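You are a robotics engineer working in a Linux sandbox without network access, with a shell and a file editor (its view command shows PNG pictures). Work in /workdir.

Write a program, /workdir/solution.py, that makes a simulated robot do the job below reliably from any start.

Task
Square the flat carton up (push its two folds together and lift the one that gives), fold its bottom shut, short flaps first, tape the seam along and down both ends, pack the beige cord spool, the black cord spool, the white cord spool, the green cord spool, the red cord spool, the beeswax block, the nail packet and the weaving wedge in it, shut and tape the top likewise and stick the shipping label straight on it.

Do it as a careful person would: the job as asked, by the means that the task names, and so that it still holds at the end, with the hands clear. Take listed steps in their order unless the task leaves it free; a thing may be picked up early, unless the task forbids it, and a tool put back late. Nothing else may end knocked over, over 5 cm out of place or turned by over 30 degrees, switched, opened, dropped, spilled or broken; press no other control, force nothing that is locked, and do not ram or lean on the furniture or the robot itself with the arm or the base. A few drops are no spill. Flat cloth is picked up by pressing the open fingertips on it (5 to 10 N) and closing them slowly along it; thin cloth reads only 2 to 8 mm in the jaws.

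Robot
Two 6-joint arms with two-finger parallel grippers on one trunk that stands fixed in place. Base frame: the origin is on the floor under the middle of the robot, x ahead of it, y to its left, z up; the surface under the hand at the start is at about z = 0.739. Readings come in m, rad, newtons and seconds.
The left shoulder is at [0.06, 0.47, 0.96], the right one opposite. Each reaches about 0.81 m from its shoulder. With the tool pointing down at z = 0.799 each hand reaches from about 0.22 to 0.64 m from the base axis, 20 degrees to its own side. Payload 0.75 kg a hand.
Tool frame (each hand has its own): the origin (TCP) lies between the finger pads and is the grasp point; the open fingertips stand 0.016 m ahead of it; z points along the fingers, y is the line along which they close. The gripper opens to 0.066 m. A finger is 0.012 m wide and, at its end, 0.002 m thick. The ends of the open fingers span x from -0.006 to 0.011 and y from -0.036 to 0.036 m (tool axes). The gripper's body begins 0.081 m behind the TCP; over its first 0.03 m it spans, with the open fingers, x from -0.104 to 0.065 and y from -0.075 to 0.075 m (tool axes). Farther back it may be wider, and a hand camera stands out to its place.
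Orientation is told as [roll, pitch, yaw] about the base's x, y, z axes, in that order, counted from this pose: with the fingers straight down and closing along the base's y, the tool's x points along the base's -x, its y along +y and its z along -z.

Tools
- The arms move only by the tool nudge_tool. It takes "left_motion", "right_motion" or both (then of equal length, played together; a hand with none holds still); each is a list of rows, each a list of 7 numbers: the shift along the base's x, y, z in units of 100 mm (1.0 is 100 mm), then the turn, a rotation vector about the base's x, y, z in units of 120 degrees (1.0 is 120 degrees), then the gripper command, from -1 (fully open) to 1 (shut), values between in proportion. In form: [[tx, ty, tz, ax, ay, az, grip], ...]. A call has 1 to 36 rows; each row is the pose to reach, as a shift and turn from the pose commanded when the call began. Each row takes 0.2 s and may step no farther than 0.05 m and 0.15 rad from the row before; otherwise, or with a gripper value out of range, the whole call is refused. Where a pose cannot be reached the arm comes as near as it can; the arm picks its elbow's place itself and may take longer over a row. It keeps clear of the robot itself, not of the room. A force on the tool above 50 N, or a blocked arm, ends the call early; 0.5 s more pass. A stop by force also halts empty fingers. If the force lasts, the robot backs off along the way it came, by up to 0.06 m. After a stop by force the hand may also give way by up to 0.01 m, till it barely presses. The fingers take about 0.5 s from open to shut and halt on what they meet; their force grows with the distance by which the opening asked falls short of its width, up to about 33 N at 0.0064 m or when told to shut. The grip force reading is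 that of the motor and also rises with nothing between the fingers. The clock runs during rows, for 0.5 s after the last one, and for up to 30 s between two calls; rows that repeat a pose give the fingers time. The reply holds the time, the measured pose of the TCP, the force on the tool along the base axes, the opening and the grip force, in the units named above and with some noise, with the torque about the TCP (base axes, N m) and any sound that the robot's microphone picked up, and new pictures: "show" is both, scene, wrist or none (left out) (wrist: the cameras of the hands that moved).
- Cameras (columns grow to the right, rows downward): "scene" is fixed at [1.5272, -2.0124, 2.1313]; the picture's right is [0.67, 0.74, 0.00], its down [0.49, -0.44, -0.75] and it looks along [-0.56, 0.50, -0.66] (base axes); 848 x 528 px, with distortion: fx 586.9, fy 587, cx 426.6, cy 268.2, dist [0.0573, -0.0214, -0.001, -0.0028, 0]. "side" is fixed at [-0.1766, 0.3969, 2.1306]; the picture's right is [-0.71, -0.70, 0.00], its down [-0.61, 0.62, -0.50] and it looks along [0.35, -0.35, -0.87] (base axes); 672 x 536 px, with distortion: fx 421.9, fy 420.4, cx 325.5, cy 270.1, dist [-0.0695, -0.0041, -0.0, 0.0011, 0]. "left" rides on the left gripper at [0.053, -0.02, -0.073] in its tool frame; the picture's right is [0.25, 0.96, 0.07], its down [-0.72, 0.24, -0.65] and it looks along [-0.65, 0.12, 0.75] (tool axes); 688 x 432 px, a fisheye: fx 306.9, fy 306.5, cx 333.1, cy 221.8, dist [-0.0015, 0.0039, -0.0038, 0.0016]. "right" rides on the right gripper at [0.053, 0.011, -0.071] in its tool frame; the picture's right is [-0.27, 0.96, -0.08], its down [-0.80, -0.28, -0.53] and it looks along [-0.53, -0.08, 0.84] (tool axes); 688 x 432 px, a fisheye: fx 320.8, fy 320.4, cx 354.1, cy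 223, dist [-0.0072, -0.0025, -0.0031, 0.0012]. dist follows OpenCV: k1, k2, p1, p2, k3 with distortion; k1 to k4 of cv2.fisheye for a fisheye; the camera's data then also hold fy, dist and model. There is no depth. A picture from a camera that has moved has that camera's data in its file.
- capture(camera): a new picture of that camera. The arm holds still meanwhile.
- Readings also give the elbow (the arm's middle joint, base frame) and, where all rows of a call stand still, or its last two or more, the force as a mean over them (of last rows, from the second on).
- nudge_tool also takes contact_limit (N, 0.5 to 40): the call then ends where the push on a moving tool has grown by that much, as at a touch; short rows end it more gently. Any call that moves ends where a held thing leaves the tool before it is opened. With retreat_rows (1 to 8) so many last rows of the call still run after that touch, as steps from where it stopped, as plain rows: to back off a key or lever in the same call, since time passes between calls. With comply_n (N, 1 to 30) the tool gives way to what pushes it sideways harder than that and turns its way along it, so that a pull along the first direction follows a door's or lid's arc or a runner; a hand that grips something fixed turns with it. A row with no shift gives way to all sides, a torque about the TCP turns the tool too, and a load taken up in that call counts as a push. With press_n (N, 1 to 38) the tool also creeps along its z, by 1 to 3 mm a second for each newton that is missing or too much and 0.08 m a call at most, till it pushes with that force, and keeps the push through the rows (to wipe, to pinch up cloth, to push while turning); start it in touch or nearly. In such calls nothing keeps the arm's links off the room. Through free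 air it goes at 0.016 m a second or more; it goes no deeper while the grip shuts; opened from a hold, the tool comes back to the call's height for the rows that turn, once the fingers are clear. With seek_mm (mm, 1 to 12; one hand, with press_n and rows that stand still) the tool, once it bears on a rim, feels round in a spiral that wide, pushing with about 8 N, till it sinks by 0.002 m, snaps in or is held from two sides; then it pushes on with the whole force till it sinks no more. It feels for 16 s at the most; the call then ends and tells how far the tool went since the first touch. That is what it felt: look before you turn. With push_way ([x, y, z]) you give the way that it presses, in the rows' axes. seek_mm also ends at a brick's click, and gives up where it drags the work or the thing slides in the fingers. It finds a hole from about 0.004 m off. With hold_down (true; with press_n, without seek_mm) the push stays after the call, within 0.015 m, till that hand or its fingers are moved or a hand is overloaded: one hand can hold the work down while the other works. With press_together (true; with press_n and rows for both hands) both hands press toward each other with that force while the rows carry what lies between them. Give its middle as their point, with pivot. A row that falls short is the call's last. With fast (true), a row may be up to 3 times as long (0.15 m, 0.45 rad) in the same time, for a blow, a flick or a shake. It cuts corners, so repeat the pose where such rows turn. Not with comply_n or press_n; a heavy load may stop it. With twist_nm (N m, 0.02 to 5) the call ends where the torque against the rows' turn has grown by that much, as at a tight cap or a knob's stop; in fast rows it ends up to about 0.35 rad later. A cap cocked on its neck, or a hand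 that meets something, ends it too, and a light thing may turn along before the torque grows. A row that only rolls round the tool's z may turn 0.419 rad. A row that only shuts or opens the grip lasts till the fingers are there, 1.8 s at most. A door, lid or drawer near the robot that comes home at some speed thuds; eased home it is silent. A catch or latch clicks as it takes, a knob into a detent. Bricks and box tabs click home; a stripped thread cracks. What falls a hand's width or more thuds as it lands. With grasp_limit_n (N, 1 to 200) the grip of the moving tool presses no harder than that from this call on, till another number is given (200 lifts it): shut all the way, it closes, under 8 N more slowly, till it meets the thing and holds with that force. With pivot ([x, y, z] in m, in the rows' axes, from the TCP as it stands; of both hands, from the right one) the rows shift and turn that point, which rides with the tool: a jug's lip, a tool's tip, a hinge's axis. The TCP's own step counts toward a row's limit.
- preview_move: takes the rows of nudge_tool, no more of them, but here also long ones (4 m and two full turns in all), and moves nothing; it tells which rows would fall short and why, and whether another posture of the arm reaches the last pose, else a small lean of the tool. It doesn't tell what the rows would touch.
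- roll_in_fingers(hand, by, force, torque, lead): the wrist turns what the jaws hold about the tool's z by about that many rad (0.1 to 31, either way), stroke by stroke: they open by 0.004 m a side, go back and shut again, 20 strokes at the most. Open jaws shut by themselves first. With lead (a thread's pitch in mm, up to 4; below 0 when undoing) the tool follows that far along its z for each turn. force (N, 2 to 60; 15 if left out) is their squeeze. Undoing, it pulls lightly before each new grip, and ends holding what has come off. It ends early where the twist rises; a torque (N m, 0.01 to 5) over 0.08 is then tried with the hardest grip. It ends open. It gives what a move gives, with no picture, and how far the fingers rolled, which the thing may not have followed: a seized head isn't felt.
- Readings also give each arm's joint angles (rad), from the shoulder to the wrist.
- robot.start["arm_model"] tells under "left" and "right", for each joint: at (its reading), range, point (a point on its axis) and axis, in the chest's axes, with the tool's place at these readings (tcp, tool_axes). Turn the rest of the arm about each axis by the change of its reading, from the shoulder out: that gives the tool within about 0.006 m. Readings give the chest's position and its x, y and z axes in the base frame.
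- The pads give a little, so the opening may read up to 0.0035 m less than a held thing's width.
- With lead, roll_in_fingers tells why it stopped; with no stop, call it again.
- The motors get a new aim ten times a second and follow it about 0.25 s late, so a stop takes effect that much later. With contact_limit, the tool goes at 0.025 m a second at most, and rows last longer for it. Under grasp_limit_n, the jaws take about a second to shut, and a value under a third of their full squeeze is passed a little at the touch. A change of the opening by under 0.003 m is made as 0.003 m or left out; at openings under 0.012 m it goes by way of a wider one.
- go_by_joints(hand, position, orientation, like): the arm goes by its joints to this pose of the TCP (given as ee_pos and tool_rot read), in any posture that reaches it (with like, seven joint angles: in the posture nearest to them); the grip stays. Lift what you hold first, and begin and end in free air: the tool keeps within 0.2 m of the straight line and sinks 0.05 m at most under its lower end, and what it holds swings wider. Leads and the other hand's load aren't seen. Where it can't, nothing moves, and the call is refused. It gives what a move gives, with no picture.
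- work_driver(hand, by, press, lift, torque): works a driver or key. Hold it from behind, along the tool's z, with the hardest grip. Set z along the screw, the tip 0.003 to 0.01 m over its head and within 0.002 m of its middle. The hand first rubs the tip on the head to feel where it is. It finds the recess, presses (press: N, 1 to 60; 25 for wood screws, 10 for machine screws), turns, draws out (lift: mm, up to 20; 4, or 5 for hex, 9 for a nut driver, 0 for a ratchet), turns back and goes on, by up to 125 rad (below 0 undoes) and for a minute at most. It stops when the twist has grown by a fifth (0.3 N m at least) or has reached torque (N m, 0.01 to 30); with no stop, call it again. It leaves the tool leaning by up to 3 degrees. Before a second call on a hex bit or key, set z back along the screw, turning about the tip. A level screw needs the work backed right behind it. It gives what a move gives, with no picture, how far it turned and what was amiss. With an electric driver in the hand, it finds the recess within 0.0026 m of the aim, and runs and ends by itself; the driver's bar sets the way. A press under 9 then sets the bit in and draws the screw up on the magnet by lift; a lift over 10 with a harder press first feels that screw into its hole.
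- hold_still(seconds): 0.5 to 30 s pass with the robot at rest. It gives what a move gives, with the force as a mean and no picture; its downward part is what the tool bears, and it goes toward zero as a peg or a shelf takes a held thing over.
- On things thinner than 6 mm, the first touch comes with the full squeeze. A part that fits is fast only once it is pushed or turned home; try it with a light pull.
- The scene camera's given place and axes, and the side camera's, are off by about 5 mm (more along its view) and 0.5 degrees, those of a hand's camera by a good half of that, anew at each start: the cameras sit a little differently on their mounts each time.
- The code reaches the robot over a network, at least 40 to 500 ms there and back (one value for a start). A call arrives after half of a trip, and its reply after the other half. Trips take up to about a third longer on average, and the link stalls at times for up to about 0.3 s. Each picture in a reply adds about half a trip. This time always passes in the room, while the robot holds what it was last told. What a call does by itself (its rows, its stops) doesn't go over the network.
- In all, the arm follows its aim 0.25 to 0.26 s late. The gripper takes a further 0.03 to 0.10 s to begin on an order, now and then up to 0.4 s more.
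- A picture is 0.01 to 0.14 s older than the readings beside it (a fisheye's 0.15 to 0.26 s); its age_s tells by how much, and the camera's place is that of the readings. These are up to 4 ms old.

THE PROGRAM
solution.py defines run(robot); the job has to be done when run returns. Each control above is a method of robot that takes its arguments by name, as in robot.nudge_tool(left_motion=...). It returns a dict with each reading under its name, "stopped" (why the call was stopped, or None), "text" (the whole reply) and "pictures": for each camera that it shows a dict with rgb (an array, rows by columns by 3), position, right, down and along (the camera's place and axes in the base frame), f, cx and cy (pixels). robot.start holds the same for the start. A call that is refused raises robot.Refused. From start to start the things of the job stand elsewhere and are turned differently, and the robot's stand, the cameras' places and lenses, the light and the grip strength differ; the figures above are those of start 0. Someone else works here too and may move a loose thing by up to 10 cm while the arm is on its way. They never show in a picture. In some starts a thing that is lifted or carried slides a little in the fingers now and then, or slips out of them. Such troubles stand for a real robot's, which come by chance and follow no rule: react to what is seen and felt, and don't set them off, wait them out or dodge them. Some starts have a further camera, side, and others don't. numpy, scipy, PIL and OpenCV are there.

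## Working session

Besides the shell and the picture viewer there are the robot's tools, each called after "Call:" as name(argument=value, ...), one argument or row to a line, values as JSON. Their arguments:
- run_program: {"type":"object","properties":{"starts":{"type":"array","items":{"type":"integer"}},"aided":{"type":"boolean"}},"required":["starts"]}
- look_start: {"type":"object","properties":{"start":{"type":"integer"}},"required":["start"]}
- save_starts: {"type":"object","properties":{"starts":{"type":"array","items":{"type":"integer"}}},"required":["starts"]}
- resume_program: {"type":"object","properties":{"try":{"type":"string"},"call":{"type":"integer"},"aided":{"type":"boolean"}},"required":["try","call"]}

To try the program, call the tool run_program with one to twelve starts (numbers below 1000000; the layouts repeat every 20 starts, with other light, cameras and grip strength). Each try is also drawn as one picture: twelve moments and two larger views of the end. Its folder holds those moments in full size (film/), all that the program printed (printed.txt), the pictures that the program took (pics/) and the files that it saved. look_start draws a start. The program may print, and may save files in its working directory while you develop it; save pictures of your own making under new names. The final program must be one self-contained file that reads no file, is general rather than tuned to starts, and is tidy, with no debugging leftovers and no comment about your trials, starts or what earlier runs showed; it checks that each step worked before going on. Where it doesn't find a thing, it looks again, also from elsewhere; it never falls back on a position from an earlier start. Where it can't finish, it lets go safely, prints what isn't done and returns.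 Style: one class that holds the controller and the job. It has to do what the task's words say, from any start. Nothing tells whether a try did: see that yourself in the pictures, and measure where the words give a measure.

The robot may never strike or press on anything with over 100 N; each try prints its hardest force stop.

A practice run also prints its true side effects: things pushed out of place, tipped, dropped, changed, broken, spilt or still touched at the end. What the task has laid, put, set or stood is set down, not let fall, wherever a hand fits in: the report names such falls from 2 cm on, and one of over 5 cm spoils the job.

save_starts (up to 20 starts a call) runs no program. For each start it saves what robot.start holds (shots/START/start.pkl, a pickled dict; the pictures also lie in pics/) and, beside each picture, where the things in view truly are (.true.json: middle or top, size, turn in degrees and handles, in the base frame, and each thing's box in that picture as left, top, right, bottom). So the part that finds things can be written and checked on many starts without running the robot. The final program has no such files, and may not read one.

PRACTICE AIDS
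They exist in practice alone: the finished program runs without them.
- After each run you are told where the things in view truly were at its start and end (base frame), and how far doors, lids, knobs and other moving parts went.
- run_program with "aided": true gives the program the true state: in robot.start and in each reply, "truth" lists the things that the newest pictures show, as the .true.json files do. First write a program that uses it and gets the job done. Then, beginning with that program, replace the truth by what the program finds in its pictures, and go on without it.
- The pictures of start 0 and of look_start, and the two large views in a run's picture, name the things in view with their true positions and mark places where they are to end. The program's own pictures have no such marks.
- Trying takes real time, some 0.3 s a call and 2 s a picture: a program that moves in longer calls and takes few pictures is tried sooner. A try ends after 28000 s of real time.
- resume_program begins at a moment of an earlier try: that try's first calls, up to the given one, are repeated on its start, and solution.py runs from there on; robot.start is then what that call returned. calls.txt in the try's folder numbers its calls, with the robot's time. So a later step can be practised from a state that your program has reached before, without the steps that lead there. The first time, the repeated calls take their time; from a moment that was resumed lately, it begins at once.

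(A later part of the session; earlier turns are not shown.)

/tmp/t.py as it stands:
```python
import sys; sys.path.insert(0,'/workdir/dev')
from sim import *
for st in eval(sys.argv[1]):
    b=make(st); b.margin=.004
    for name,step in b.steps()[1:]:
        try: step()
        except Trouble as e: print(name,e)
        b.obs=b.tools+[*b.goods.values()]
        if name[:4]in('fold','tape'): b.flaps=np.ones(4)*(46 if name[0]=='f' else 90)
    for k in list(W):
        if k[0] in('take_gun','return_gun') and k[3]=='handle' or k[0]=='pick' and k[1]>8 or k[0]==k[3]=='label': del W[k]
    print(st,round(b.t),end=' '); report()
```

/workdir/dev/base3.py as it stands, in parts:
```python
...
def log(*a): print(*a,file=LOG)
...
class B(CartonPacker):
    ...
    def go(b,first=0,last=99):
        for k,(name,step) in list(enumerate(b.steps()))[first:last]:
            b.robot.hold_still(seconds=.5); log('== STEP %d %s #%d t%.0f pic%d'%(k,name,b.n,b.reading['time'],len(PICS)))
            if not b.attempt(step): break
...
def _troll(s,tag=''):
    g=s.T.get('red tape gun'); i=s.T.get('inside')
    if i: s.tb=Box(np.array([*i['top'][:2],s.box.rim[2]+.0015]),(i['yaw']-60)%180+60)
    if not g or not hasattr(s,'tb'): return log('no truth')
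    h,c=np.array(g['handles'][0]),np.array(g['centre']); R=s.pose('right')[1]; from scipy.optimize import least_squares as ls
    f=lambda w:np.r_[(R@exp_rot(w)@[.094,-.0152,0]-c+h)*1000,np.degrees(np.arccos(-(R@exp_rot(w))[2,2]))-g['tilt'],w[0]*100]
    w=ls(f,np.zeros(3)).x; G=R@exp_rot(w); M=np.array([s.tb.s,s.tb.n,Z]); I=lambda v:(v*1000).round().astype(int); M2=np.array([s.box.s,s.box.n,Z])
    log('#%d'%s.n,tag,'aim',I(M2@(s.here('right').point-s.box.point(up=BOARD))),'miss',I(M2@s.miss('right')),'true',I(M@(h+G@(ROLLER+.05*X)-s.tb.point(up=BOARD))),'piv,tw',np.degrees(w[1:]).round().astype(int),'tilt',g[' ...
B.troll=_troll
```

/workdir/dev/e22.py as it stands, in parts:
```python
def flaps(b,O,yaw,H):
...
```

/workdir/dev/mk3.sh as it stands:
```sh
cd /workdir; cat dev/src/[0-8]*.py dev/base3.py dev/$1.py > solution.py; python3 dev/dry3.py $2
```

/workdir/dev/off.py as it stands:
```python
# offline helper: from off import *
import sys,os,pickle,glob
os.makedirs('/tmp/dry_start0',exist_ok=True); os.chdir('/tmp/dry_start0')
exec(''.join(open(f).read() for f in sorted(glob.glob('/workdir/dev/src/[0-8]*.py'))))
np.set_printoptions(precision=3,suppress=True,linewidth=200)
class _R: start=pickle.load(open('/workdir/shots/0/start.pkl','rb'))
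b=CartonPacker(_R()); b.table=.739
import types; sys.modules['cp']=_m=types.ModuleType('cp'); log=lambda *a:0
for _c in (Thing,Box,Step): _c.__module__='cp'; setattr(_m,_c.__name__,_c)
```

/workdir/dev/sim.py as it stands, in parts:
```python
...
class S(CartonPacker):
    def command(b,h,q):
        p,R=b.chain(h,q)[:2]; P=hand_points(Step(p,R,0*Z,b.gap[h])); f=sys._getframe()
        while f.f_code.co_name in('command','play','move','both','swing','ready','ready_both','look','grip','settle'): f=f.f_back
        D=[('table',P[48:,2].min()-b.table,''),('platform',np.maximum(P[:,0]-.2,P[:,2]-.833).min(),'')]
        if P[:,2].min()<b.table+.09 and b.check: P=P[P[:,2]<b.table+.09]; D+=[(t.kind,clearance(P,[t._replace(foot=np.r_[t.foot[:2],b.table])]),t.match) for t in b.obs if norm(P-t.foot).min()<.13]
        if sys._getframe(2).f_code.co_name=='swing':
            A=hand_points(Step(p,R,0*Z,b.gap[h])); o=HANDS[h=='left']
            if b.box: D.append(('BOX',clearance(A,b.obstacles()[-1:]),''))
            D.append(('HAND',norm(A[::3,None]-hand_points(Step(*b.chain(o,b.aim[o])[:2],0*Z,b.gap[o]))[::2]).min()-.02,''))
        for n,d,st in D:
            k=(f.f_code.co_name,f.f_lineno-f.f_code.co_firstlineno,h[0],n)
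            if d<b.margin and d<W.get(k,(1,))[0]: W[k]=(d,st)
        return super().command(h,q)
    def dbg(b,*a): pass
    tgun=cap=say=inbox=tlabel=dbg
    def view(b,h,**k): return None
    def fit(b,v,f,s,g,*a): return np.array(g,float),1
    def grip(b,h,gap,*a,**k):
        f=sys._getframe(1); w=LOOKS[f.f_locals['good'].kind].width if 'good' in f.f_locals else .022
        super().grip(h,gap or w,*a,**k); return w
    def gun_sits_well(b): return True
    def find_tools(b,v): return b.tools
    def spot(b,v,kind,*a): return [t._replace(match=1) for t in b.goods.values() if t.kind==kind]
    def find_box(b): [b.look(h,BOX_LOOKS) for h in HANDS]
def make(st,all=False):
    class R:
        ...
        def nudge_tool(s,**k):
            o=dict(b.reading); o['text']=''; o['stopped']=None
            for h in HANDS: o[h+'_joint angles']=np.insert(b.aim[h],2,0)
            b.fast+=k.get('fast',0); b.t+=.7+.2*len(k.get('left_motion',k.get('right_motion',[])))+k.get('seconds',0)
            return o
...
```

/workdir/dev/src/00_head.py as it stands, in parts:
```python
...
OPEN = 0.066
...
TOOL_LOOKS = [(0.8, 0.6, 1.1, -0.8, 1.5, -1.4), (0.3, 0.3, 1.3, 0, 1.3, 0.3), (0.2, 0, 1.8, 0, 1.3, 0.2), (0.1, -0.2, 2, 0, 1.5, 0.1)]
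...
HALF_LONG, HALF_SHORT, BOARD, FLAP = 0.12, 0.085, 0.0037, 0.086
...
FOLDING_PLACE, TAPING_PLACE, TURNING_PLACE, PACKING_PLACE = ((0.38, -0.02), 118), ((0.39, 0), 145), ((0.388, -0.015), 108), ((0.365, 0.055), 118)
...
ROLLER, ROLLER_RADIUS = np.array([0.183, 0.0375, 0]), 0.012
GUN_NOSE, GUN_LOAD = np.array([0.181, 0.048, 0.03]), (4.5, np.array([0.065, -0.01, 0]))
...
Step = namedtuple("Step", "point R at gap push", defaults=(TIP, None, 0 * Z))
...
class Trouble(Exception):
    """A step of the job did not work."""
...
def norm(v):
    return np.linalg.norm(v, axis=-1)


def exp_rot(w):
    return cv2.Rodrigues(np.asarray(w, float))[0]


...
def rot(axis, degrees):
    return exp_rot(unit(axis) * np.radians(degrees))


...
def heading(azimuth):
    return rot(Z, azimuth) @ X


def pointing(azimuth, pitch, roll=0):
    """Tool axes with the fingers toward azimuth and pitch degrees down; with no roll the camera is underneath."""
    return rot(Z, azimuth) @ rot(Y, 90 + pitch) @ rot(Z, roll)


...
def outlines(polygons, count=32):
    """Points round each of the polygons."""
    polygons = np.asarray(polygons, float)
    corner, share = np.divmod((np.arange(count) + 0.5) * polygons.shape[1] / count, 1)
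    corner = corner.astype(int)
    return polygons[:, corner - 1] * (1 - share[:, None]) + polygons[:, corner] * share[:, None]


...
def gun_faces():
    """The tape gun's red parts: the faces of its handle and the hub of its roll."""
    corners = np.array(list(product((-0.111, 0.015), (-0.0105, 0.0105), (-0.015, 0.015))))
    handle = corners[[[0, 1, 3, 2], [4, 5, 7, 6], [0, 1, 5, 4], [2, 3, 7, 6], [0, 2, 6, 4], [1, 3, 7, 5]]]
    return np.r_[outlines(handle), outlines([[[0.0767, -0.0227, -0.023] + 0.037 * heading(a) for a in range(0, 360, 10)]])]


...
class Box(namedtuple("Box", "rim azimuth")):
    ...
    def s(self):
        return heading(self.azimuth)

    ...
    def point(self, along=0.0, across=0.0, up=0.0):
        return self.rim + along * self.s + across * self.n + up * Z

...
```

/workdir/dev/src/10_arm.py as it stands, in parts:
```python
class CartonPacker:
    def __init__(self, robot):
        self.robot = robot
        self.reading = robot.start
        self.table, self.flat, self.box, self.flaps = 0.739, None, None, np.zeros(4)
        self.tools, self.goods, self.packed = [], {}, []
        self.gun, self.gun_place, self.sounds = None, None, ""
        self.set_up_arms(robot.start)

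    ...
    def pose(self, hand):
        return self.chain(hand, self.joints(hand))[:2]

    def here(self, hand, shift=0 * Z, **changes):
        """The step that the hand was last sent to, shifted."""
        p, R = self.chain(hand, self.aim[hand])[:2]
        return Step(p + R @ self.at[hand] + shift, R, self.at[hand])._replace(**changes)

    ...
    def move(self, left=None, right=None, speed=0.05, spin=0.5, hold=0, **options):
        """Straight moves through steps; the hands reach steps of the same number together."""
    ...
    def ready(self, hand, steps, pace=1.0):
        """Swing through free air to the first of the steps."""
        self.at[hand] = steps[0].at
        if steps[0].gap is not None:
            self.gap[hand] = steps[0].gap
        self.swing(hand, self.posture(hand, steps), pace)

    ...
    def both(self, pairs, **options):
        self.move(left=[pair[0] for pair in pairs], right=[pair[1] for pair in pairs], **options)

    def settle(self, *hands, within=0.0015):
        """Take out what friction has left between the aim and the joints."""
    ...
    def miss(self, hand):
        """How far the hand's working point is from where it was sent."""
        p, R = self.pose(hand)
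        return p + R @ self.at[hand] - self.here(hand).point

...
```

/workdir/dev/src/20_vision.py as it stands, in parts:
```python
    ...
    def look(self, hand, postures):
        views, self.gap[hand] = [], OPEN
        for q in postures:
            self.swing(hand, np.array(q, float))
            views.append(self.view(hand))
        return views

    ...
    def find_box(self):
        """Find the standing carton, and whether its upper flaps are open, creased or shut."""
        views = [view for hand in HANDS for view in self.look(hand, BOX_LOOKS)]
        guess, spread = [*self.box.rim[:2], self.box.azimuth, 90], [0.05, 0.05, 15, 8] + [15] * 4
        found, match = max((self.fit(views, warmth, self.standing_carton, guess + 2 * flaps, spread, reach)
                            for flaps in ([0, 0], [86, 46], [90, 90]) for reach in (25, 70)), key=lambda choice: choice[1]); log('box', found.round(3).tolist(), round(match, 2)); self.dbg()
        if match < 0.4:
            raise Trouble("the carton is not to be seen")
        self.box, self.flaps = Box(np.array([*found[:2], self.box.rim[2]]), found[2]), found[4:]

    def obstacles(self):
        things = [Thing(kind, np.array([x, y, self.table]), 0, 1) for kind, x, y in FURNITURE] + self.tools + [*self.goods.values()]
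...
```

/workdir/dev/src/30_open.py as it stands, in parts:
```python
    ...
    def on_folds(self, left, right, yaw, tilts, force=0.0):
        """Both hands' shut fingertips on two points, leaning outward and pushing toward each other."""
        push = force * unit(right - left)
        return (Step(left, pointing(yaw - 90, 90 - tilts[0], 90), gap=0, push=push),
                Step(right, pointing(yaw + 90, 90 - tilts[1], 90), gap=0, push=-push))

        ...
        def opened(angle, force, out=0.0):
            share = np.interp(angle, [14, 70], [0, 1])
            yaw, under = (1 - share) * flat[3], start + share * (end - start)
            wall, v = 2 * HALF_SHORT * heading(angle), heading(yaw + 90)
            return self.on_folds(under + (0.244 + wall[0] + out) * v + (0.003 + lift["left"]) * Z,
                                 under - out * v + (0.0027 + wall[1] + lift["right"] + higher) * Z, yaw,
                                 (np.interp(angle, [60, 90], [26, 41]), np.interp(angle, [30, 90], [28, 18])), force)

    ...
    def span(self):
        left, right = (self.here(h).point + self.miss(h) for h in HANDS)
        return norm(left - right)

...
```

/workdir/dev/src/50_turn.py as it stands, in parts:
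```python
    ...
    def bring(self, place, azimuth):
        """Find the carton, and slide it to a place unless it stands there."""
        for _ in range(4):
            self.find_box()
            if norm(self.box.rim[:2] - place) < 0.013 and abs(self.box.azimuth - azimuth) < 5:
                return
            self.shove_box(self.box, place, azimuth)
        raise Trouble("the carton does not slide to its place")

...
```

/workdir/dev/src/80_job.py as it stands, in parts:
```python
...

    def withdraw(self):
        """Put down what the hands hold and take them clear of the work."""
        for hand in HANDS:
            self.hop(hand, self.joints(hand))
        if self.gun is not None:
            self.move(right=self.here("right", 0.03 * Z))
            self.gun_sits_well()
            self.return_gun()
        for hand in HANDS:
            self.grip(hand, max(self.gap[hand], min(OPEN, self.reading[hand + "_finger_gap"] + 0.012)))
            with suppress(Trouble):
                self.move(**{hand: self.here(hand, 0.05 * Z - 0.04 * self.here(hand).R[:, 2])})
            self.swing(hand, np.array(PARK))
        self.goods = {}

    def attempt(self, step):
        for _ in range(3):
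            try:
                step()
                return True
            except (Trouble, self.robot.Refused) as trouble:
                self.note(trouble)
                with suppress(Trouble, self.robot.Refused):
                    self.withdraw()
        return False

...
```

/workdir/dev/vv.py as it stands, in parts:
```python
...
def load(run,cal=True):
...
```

```bash
cd /workdir && python3 - <<'E'
import sys; sys.path.insert(0,'dev'); from ed import sub
sub('00','''(-0.0105, 0.0105), (-0.015, 0.015))))''','''(-0.0102, 0.0102), (-0.015, 0.015))))''')
sub('00','''    return np.r_[outlines(handle), outlines([[[0.0767, -0.0227, -0.023] + 0.037 * heading(a) for a in range(0, 360, 10)]])]''',
'''    hub = [[[0.075, -0.029, -0.024] + 0.0378 * heading(first + angle) for angle in range(0, 360, 5)] for first in (0, 3, 6, 9)]
    return np.r_[outlines(handle), outlines(hub)]''')
sub('10','self.gun, self.gun_place, self.sounds = None, None, ""','self.gun, self.gun_home, self.sounds = None, None, ""')
sub('30','''            return self.on_folds(under + (0.244 + wall[0] + out) * v + (0.003 + lift["left"]) * Z,
                                 under - out * v + (0.0027 + wall[1] + lift["right"] + higher) * Z, yaw,''','''            return self.on_folds(under + (0.244 + wall[0] + out) * v + (0.003 * share - 0.001 + lift["left"]) * Z,
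                                 under - out * v + (0.0045 + wall[1] + lift["right"] + higher) * Z, yaw,''')
sub('30','''        self.both([opened(2, 0, 0.008)]); self.dbg()
        self.settle("right"); self.dbg()
        self.both([opened(2, force) for force in (0, 5, 9)], speed=0.02, hold=1); self.dbg()
        self.both([opened(2, 21)], hold=1); self.dbg()
        shut = self.span()
        self.both([opened(*state) for state in ((6, 21), (10, 20), (14, 15), (20, 12), (30, 7))], speed=0.025)''','''        height = opened(2, 0)[1].point[2]
        for _ in range(3):
            self.both([opened(2, 0, 0.008)] + [opened(2, force) for force in (0, 5)], speed=0.02, hold=1); self.dbg()
            error = (self.here("right").point + self.miss("right"))[2] - height
            if abs(error) < 0.002:
                break
            lift["right"] -= 0.8 * error
        self.both([opened(2, 24)], hold=1); self.dbg()
        shut = self.span()
        self.both([opened(*state) for state in ((6, 24), (10, 24), (14, 23), (20, 20), (30, 10))], speed=0.02)''')
E
cat > dev/src/60_tape.py <<'E'

    # ------------------------------------------------------------------ the tape gun

    def lying_gun(self, x):
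        return gun_faces() @ pointing(x[2], 90, 180).T + [*x[:2], self.table + 0.03]

    def gun_steps(self, place):
        """The hand's way down to the lying gun, and the gun's way over its nose onto its edge and upright into the air."""
        def turned(yaw, pitch, roll):
            return rot(Z, yaw) @ rot(Y, pitch) @ rot(X, roll) @ pointing(0, 90, 180)

        grasp, yaw = np.array([*place[:2], self.table + 0.03]), place[2]
        nose = grasp + turned(yaw, 0, 0) @ GUN_NOSE
        down = [Step(grasp + up * Z, turned(yaw, 0, 6 + 30 * up), 0 * Z, 0.05) for up in (0.18, 0.055, 0)]
        rise = [Step(nose, turned(*angles), GUN_NOSE) for angles in ((yaw, 0, 6), (yaw, 3, 25), (yaw / 2 - 14, 7, 60))]
        rise.append(Step(nose + 0.06 * Z, turned(-28, 30, 70), GUN_NOSE))
        return down, rise + [Step(np.array([0.5, -0.38, self.table + 0.15]), turned(-35, 90, 90), GUN_NOSE)]

    def with_gun(self, *steps):
        """The hand's steps for steps of the gun, as it now sits in the fingers."""
        shift, R = self.gun[:3], exp_rot(self.gun[3:])
        return [step._replace(R=step.R @ R.T, at=shift + R @ step.at) for step in steps]

    def gun_sits_well(self):
        """Measure how the gun sits in the fingers."""
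        views = [self.view("right", fingers=()), self.view("left")]
        p, R = self.pose("right")
        self.gun, match = max((self.fit(views, redness, lambda x: p + (gun_faces() @ exp_rot(x[3:]).T + x[:3]) @ R.T,
                                        [0.005, 0, slide, 0, pivot, 0], [0.02, 0.003, 0.02, 0.08, 0.15, 0.05], 70)
                               for slide, pivot in ((0.003, -0.05), (0.02, 0), (0.003, -0.4), (0.003, 0.4))), key=lambda choice: choice[1]); log('gun', (self.gun[:3] * 1000).round(), np.degrees(self.gun[3:]).round(), round(match, 2)); self.troll()
        return self.gun[2] < 0.015 and self.gun[0] > -0.008 and abs(self.gun[4]) < 0.25

    def take_gun(self, then):
        views = self.look("right", TOOL_LOOKS[1:])
        self.tools = self.find_tools(views)
        handle = self.tools[1]
        guess = [*(handle.foot + 0.048 * heading(handle.azimuth))[:2], handle.azimuth]
        place, match = self.fit(views, redness, self.lying_gun, guess, [0.02, 0.02, 10], 20); log('gun at', place, round(match, 2))
        if match < 0.5:
            raise Trouble("the tape gun is not to be seen")
        if self.gun_home is None:
            self.gun_home = place
        down, rise = self.gun_steps(place)
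        self.ready("right", down + rise + then)
        self.move(right=down[1], speed=0.12)
        seen, match = self.fit([self.view("right", fingers=())], redness, self.lying_gun, place, [0.01, 0.01, 3], 40); log('hover', seen, round(match, 2))
        if match < 0.25 or norm((seen - place)[:2]) > 0.012:
            raise Trouble("the tape gun has been moved")
        down, rise = self.gun_steps((place + seen) / 2)
        self.move(right=down[2])
        if not 0.016 < self.grip("right", 0, hold=5, grasp_limit_n=200) < 0.028:
            raise Trouble("the fingers missed the tape gun's handle")
        self.gun = np.zeros(6)
        self.move(right=rise[:3], speed=0.08, spin=0.35)
        self.load["right"] = GUN_LOAD
        self.move(right=rise[3:], speed=0.08, spin=0.35)

    def return_gun(self):
        down, rise = self.gun_steps(self.gun_home)
        self.move(right=self.with_gun(*rise[::-1]), speed=0.08, spin=0.35)
        self.gun, self.load["right"] = None, (0.0, 0 * Z)
        self.grip("right", 0.05)
        self.move(right=[self.here("right", 0.05 * Z), down[0]], speed=0.1)

    # ------------------------------------------------------------------ taping

    def roller(self, along, up, lean, forward=0.0, down=0.0):
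        box = self.box
        return Step(box.point(along, 0, BOARD + up), pointing(box.azimuth - 90, 0, -lean), ROLLER, 0, forward * box.s - down * Z)

    def seam_hold(self, up, force=0.0):
        return Step(self.box.point(0.045, 0, BOARD + up), pointing(self.box.azimuth + 180, 50), gap=OPEN, push=-force * Z)

    def side_hold(self, up, force=0.0, forward=0.0):
        box = self.box
        return Step(box.point(0.03, 0.06, BOARD + up), pointing(box.azimuth + 90, 45), gap=OPEN, push=forward * box.s - force * Z)

    def roll(self, *places, speed=0.03, **options):
        self.move(right=self.with_gun(*(self.roller(*place) for place in places)), speed=speed, **options); self.troll(places[-1][2:])

    def stick_to_wall(self, end, up, lean):
        """Press the roller on an end wall just hard enough for the tape to take; gives the place where it touches."""
        along, rips = end * (HALF_LONG + BOARD + ROLLER_RADIUS), self.sounds.count("rip")
        self.roll((along, up, lean, -3 * end), hold=1)
        along += np.clip(self.miss("right") @ self.box.s, -0.008, 0.008)
        for force in (5, 6.5, 8, 10, 12):
            self.roll((along, up, lean, -force * end), left=self.side_hold(0, 16, force / 2) if end > 0 else None, hold=2)
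            if self.sounds.count("rip") > rips:
                return along, -force * end
        raise Trouble("the tape does not stick to the wall")

    def lay_tape(self):
        top, self.sounds = ROLLER_RADIUS, ""
        self.roll((-0.156, -0.038, -38), speed=0.06)
        wall, force = self.stick_to_wall(-1, -0.038, -38)
        self.roll((wall, -0.012, -38, force, -1))
        self.roll((wall - 0.002, -0.008, -38), (wall - 0.002, top + 0.008, 0), (-0.104, top + 0.008, 14), speed=0.05)
        self.roll((-0.104, top, 14, 0, 7), hold=1)
        top += np.clip(self.miss("right")[2], -0.008, 0.004)
        self.roll((-0.104, top, 14, 0, 7), (-0.05, top, 14, 1, 7))
        self.move(left=[self.seam_hold(0.03), self.side_hold(0.03), self.side_hold(0, 16)], speed=0.08); self.dbg()
        self.roll((0.03, top, 16, 1, 7))
        self.roll((0.112, top, 24, 1, 7))
        self.roll((0.12, top + 0.005, 30), (0.146, top + 0.003, 58), (0.146, -0.016, 58), speed=0.05)
        wall, force = self.stick_to_wall(1, -0.016, 58)
        self.roll((wall, -0.042, 58, force, 1), hold=1)
        for lean in range(48, 20, -5):
            self.roll((wall, -0.042, lean, force), spin=0.2)
            if "snap" in self.sounds:
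                break
        self.roll((wall + 0.004, -0.042, 45), (0.166, -0.03, 45), (0.166, 0.06, 25), left=self.side_hold(0, 8), speed=0.08)

    def tape(self):
        self.bring(*TAPING_PLACE)
        start = self.roller(-0.166, 0.04, -25)
        self.ready("left", [self.seam_hold(0.1), self.seam_hold(0), self.side_hold(0)])
        self.move(left=[self.seam_hold(0.04, 2), self.seam_hold(0, 14)]); self.dbg()
        self.take_gun([start, self.roller(0.14, -0.04, 58)])
        self.move(right=start, speed=0.1)
        if not self.gun_sits_well():
            raise Trouble("the tape gun slid in the fingers")
        self.lay_tape(); log('SOUNDS', self.sounds)
        self.move(right=self.with_gun(self.roller(0, 0.07, 10), start), speed=0.12)
        self.move(left=[self.side_hold(0.03), self.seam_hold(0.04)], speed=0.08)
        self.gun_sits_well()
        self.move(left=self.seam_hold(0.1), speed=0.1)
        self.return_gun()
        self.find_box()
        if self.flaps.min() < 70:
            raise Trouble("the tape does not hold the flaps")
E
python3 - <<'E'
import sys; sys.path.insert(0,'dev'); from ed import sub
sub('base3.py',"s.sounds); s.sounds=''","s.sounds.count('rip'),'snap'*s.sounds.count('snap'))")
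sub('base3.py',",'tilt',g['tilt']-90,'gap%.1f'%(1e3*s.reading['right_finger_gap']),'F',(M2@s.reading['right_wrist_force']).round().astype(int)",",'tilt',g['tilt']-90")
sub('sim.py','tgun=cap','troll=tgun=cap')
sub('sim.py',"o['text']='';","o['text']='heard: rip snap';")
sub('80','for _ in range(3):','for _ in range(self.tries):'); sub('80','    def withdraw','    tries = 2\n\n    def withdraw')
sub('50','''        for _ in range(4):
            self.find_box()
''','''        for _ in range(4):
            if self.seen_at != self.reading["time"]:
                self.find_box()
''')
sub('20','found[2]), found[4:]\n','found[2]), found[4:]\n        self.seen_at = self.reading["time"]\n')
sub('10','self.table, self.flat, self.box, self.flaps = 0.739, None, None, np.zeros(4)','self.table, self.flat, self.box, self.flaps, self.seen_at = 0.739, None, None, np.zeros(4), None')
sub('base3.py',"b.robot.hold_still(seconds=.5); log","seen=b.seen_at==b.reading['time']; b.robot.hold_still(seconds=.5); b.seen_at=seen and b.reading['time']; log")
E
python3 /tmp/t.py 2,6; sh dev/mk3.sh f19
```

```text
tape the bottom the tape does not hold the flaps
tape the top the tape does not hold the flaps
2 1274 take_gun 21 r roll -1 st 2 | return_gun 2 r roll 0 st 2 | fold_flaps 43 l HAND 2 st  | 
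tape the bottom the tape does not hold the flaps
tape the top the tape does not hold the flaps
6 1264 stand_up 13 r label -1 st 6 | turn_over 11 r feeder 1 st 6 | turn_over 15 r feeder 3 st 6 | fold_flaps 43 l HAND 2 st  | 
dry END 0
```

Call:
run_program(
  starts=[11,7,2],
  aided=true,
)

```text
start 11: the program ran to its end; ended at 322 s after 145 calls; force stops 1, the hardest at 60 N; side effects: none; picture: runs/067_start11/film.png
truly, at the start (base frame, m): flat carton middle [0.445, 0.098, 0.739], turned -89.0 degrees; beige cord spool middle [0.322, 0.342, 0.757], turned -84.0 degrees; flat carton inside top [0.401, 0.097, 0.825], turned -89.0 degrees; black cord spool middle [0.421, 0.413, 0.757], turned -47.0 degrees; white cord spool middle [0.498, 0.418, 0.757], turned -9.0 degrees; green cord spool middle [0.325, 0.413, 0.757], turned 54.0 degrees; red cord spool middle [0.406, 0.348, 0.757], turned 126.0 degrees; beeswax block middle [0.502, 0.314, 0.749], turned -100.0 degrees; nail packet middle [0.628, 0.395, 0.752], turned -69.0 degrees; weaving wedge middle [0.604, 0.262, 0.747], turned -107.0 degrees; shipping label middle [0.603, -0.284, 0.812], turned -89.0 degrees; flat carton front bottom flap middle [0.351, 0.096, 0.739], turned to 0.0 degrees (shut 90.0, open 0.0); flat carton back bottom flap middle [0.355, -0.074, 0.748], turned to 0.0 degrees (shut 90.0, open 0.0); flat carton left bottom flap middle [0.355, 0.131, 0.746], turned to 0.0 degrees (shut 90.0, open 0.0); flat carton back wall middle [0.449, -0.072, 0.748], turned to 178.0 degrees (shut 90.0, open 0.0); flat carton left wall middle [0.444, 0.133, 0.746], turned to 2.0 degrees (shut 90.0, open 0.0)
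truly, at the end (base frame, m): beige cord spool middle [0.322, 0.342, 0.757], turned -84.0 degrees; flat carton inside top [0.473, 0.149, 0.825], turned -108.0 degrees; black cord spool middle [0.421, 0.413, 0.757], turned -47.0 degrees; white cord spool middle [0.498, 0.418, 0.757], turned -9.0 degrees; green cord spool middle [0.325, 0.413, 0.757], turned 54.0 degrees; red cord spool middle [0.406, 0.348, 0.757], turned 126.0 degrees; beeswax block middle [0.502, 0.314, 0.749], turned -100.0 degrees; nail packet middle [0.628, 0.395, 0.752], turned -69.0 degrees; weaving wedge middle [0.629, 0.305, 0.747], turned -106.0 degrees; shipping label middle [0.603, -0.284, 0.812], turned -89.0 degrees; red tape gun middle [0.46, -0.403, 0.766], turned 11.0 degrees; label feeder middle [0.629, -0.283, 0.774], turned -89.0 degrees; flat carton left bottom flap middle [0.441, 0.197, 0.747], turned to 0.4 degrees (shut 90.0, open 0.0)
truly, parts that move: flat carton front bottom flap turns from 90 (shut) to 0 (open) degrees: 0 at the start, 0 to 0.9 on the way, -0 at the end; flat carton back bottom flap turns from 90 (shut) to 0 (open) degrees: 0 at the start, 0 to 0.5 on the way, 0.4 at the end; flat carton left bottom flap turns from 90 (shut) to 0 (open) degrees: 0 at the start, -0.3 to 0.4 on the way, 0.4 at the end; flat carton back wall turns from 90 (shut) to 0 (open) degrees: 178 at the start, 131.5 to 178 on the way, 176.8 at the end; flat carton left wall turns from 90 (shut) to 0 (open) degrees: 2 at the start, 2 to 48.5 on the way, 2.6 at the end; flat carton right bottom flap turns from 90 (shut) to 0 (open) degrees: -0 at the start, -0 to 0.2 on the way, -0 at the end; flat carton back top flap turns from 90 (shut) to 0 (open) degrees: 0 at the start, -0.1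 to 0 on the way, -0.1 at the end; flat carton front top flap turns from 90 (shut) to 0 (open) degrees: 0 at the start, 0 to 0.3 on the way, 0.3 at the end

start 7: the program ran to its end; ended at 350 s after 145 calls; force stops 0; side effects: none; picture: runs/067_start7/film.png
truly, at the start (base frame, m): flat carton middle [0.447, 0.066, 0.745], turned -96.0 degrees; beige cord spool middle [0.379, 0.359, 0.765], turned -93.0 degrees; flat carton inside top [0.403, 0.071, 0.831], turned -96.0 degrees; black cord spool middle [0.476, 0.272, 0.765], turned -45.0 degrees; white cord spool middle [0.536, 0.366, 0.765], turned -4.0 degrees; green cord spool middle [0.334, 0.305, 0.765], turned 31.0 degrees; red cord spool middle [0.453, 0.342, 0.765], turned 115.0 degrees; beeswax block middle [0.568, 0.27, 0.754], turned -69.0 degrees; nail packet middle [0.666, 0.356, 0.757], turned -61.0 degrees; weaving wedge middle [0.636, 0.19, 0.753], turned -95.0 degrees; shipping label middle [0.557, -0.332, 0.818], turned -96.0 degrees; flat carton back bottom flap middle [0.336, -0.093, 0.755], turned to 0.0 degrees (shut 90.0, open 0.0); flat carton front bottom flap middle [0.354, 0.076, 0.745], turned to 0.0 degrees (shut 90.0, open 0.0); flat carton left bottom flap middle [0.361, 0.11, 0.752], turned to 0.0 degrees (shut 90.0, open 0.0); flat carton back wall middle [0.43, -0.103, 0.755], turned to 178.0 degrees (shut 90.0, open 0.0); flat carton right bottom flap middle [0.337, -0.129, 0.748], turned to -0.0 degrees (shut 90.0, open 0.0)
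truly, at the end (base frame, m): flat carton middle [-0.099, 0.606, 0.015], turned -49.0 degrees; beige cord spool middle [0.379, 0.359, 0.765], turned -93.0 degrees; black cord spool middle [0.489, 0.266, 0.765], turned -42.0 degrees; white cord spool middle [0.536, 0.366, 0.765], turned -4.0 degrees; green cord spool middle [0.348, 0.307, 0.765], turned 29.0 degrees; red cord spool middle [0.471, 0.338, 0.765], turned 117.0 degrees; beeswax block middle [0.568, 0.27, 0.754], turned -69.0 degrees; nail packet middle [0.666, 0.356, 0.757], turned -61.0 degrees; weaving wedge middle [0.636, 0.19, 0.753], turned -95.0 degrees; shipping label middle [0.557, -0.332, 0.818], turned -96.0 degrees; red tape gun middle [0.4, -0.433, 0.772], turned 4.0 degrees; label feeder middle [0.583, -0.335, 0.78], turned -96.0 degrees
truly, parts that move: flat carton back bottom flap turns from 90 (shut) to 0 (open) degrees: 0 at the start, 0 to 0 on the way, 0 at the end; flat carton front bottom flap turns from 90 (shut) to 0 (open) degrees: 0 at the start, 0 to 0 on the way, 0 at the end; flat carton left bottom flap turns from 90 (shut) to 0 (open) degrees: 0 at the start, 0 to 0 on the way, 0 at the end; flat carton back wall turns from 90 (shut) to 0 (open) degrees: 178 at the start, 178 to 178 on the way, 178 at the end; flat carton right bottom flap turns from 90 (shut) to 0 (open) degrees: -0 at the start, -0 to -0 on the way, 0 at the end; flat carton left wall turns from 90 (shut) to 0 (open) degrees: 2 at the start, 2 to 2.1 on the way, 2.1 at the end; flat carton back top flap turns from 90 (shut) to 0 (open) degrees: 0 at the start, 0 to 0.4 on the way, 0.3 at the end; flat carton front top flap turns from 90 (shut) to 0 (open) degrees: 0 at the start, 0 to 0 on the way,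 0 at the end

start 2: the program ran to its end; ended at 646 s after 264 calls; force stops 0; side effects: mo carton back bottom is still touched; mo carton front bottom is still touched; picture: runs/067_start2/film.png
truly, at the start (base frame, m): flat carton middle [0.433, 0.137, 0.74], turned -85.0 degrees; beige cord spool middle [0.271, 0.438, 0.76], turned -102.0 degrees; flat carton inside top [0.389, 0.133, 0.827], turned -85.0 degrees; black cord spool middle [0.302, 0.352, 0.76], turned -36.0 degrees; white cord spool middle [0.383, 0.455, 0.76], turned 33.0 degrees; green cord spool middle [0.412, 0.342, 0.76], turned 84.0 degrees; red cord spool middle [0.45, 0.45, 0.76], turned 97.0 degrees; beeswax block middle [0.571, 0.39, 0.75], turned 93.0 degrees; nail packet middle [0.496, 0.368, 0.754], turned 106.0 degrees; weaving wedge middle [0.524, 0.504, 0.748], turned -103.0 degrees; shipping label middle [0.616, -0.234, 0.813], turned -85.0 degrees; flat carton back bottom flap middle [0.354, -0.04, 0.75], turned to 0.0 degrees (shut 90.0, open 0.0); flat carton front bottom flap middle [0.34, 0.129, 0.74], turned to 0.0 degrees (shut 90.0, open 0.0); flat carton left bottom flap middle [0.341, 0.164, 0.747], turned to 0.0 degrees (shut 90.0, open 0.0); flat carton back wall middle [0.448, -0.032, 0.75], turned to 178.0 degrees (shut 90.0, open 0.0); flat carton left wall middle [0.43, 0.172, 0.747], turned to 2.0 degrees (shut 90.0, open 0.0)
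truly, at the end (base frame, m): flat carton middle [0.335, -0.075, 0.875], turned -34.0 degrees; beige cord spool middle [0.271, 0.438, 0.76], turned -102.0 degrees; flat carton inside top [0.383, -0.003, 0.919], turned -34.0 degrees; black cord spool middle [0.302, 0.352, 0.76], turned -36.0 degrees; white cord spool middle [0.383, 0.455, 0.76], turned 33.0 degrees; green cord spool middle [0.412, 0.342, 0.76], turned 84.0 degrees; red cord spool middle [0.45, 0.45, 0.76], turned 97.0 degrees; beeswax block middle [0.571, 0.39, 0.75], turned 93.0 degrees; nail packet middle [0.496, 0.368, 0.754], turned 106.0 degrees; weaving wedge middle [0.524, 0.504, 0.748], turned -103.0 degrees; shipping label middle [0.616, -0.234, 0.813], turned -85.0 degrees; flat carton left bottom flap middle [0.318, 0.04, 0.922], turned to 90.0 degrees (shut 90.0, open 0.0); flat carton back bottom flap middle [0.408, 0.033, 0.925], turned to 90.3 degrees (shut 90.0, open 0.0); flat carton front bottom flap middle [0.359, -0.039, 0.925], turned to 90.3 degrees (shut 90.0, open 0.0); flat carton left wall middle [0.282, 0.065, 0.875], turned to 89.7 degrees (shut 90.0, open 0.0); flat carton back wall middle [0.432, 0.069, 0.875], turned to 90.3 degrees (shut 90.0, open 0.0)
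truly, parts that move: flat carton back bottom flap turns from 90 (shut) to 0 (open) degrees: 0 at the start, 0 to 90.3 on the way, 90.3 at the end; flat carton front bottom flap turns from 90 (shut) to 0 (open) degrees: 0 at the start, 0 to 90.3 on the way, 90.3 at the end; flat carton left bottom flap turns from 90 (shut) to 0 (open) degrees: 0 at the start, 0 to 98 on the way, 90 at the end; flat carton back wall turns from 90 (shut) to 0 (open) degrees: 178 at the start, 45 to 178 on the way, 90.3 at the end; flat carton left wall turns from 90 (shut) to 0 (open) degrees: 2 at the start, 2 to 135 on the way, 89.7 at the end; flat carton right bottom flap turns from 90 (shut) to 0 (open) degrees: -0 at the start, -0 to 96.6 on the way, 90 at the end; flat carton back top flap turns from 90 (shut) to 0 (open) degrees: 0 at the start, 0 to 0 on the way, 0 at the end; flat carton front top flap turns from 90 (shut) to 0 (open) degrees: 0 at the start, 0 to 0 on the way, 0 at the end
```

```bash
cd /workdir && cat > dev/s.sh <<'E'
cd /workdir; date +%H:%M; n=$(ls -d runs/*|sort|tail -1|cut -d_ -f1); for d in ${n}_*; do echo; echo $d; grep -E '^(==|TROUBLE|FAIL|END|SOUNDS)' $d/log.txt | sed -E 's/^== STEP ([0-9]+) .* (#[0-9]+) t([0-9]+) pic([0-9]+)/S\1\2p\4/; s/,? rip/r/g; s/[]['"'"'(),]//g' | cut -c1-170 | tr '\n' ' '; done
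E
sh dev/s.sh
```

```text
14:58

runs/067_start11
S0#1p0 S1#87p26 TROUBLE #109 square_up 715 open_up 706 both 435 Troublestopped in row 12 left hand: the force on the tool passed its limit at 60 N the readings are from after the stop; t TROUBLE #137 square_up 715 open_up 700 both 435 Troublestopped in row 7 left hand: the arm was blocked hand on something outside; the commanded pose is now the measured o END 145 
runs/067_start2
S0#1p0 S1#87p26 S2#120p28 S3#150p32 SOUNDS r snaprrrrrrrr TROUBLE #227 tape 983 return_gun 916 move 390 Troublethe right wrist cannot follow the way to  0.637 -0.391  0.796 TROUBLE #257 tape 974 take_gun 896 Troublethe tape gun is not to be seen END 264 
runs/067_start7
S0#1p0 S1#87p26 TROUBLE #107 square_up 715 open_up 705 Troublethe carton did not open TROUBLE #137 square_up 715 open_up 705 Troublethe carton did not open END 145 
```

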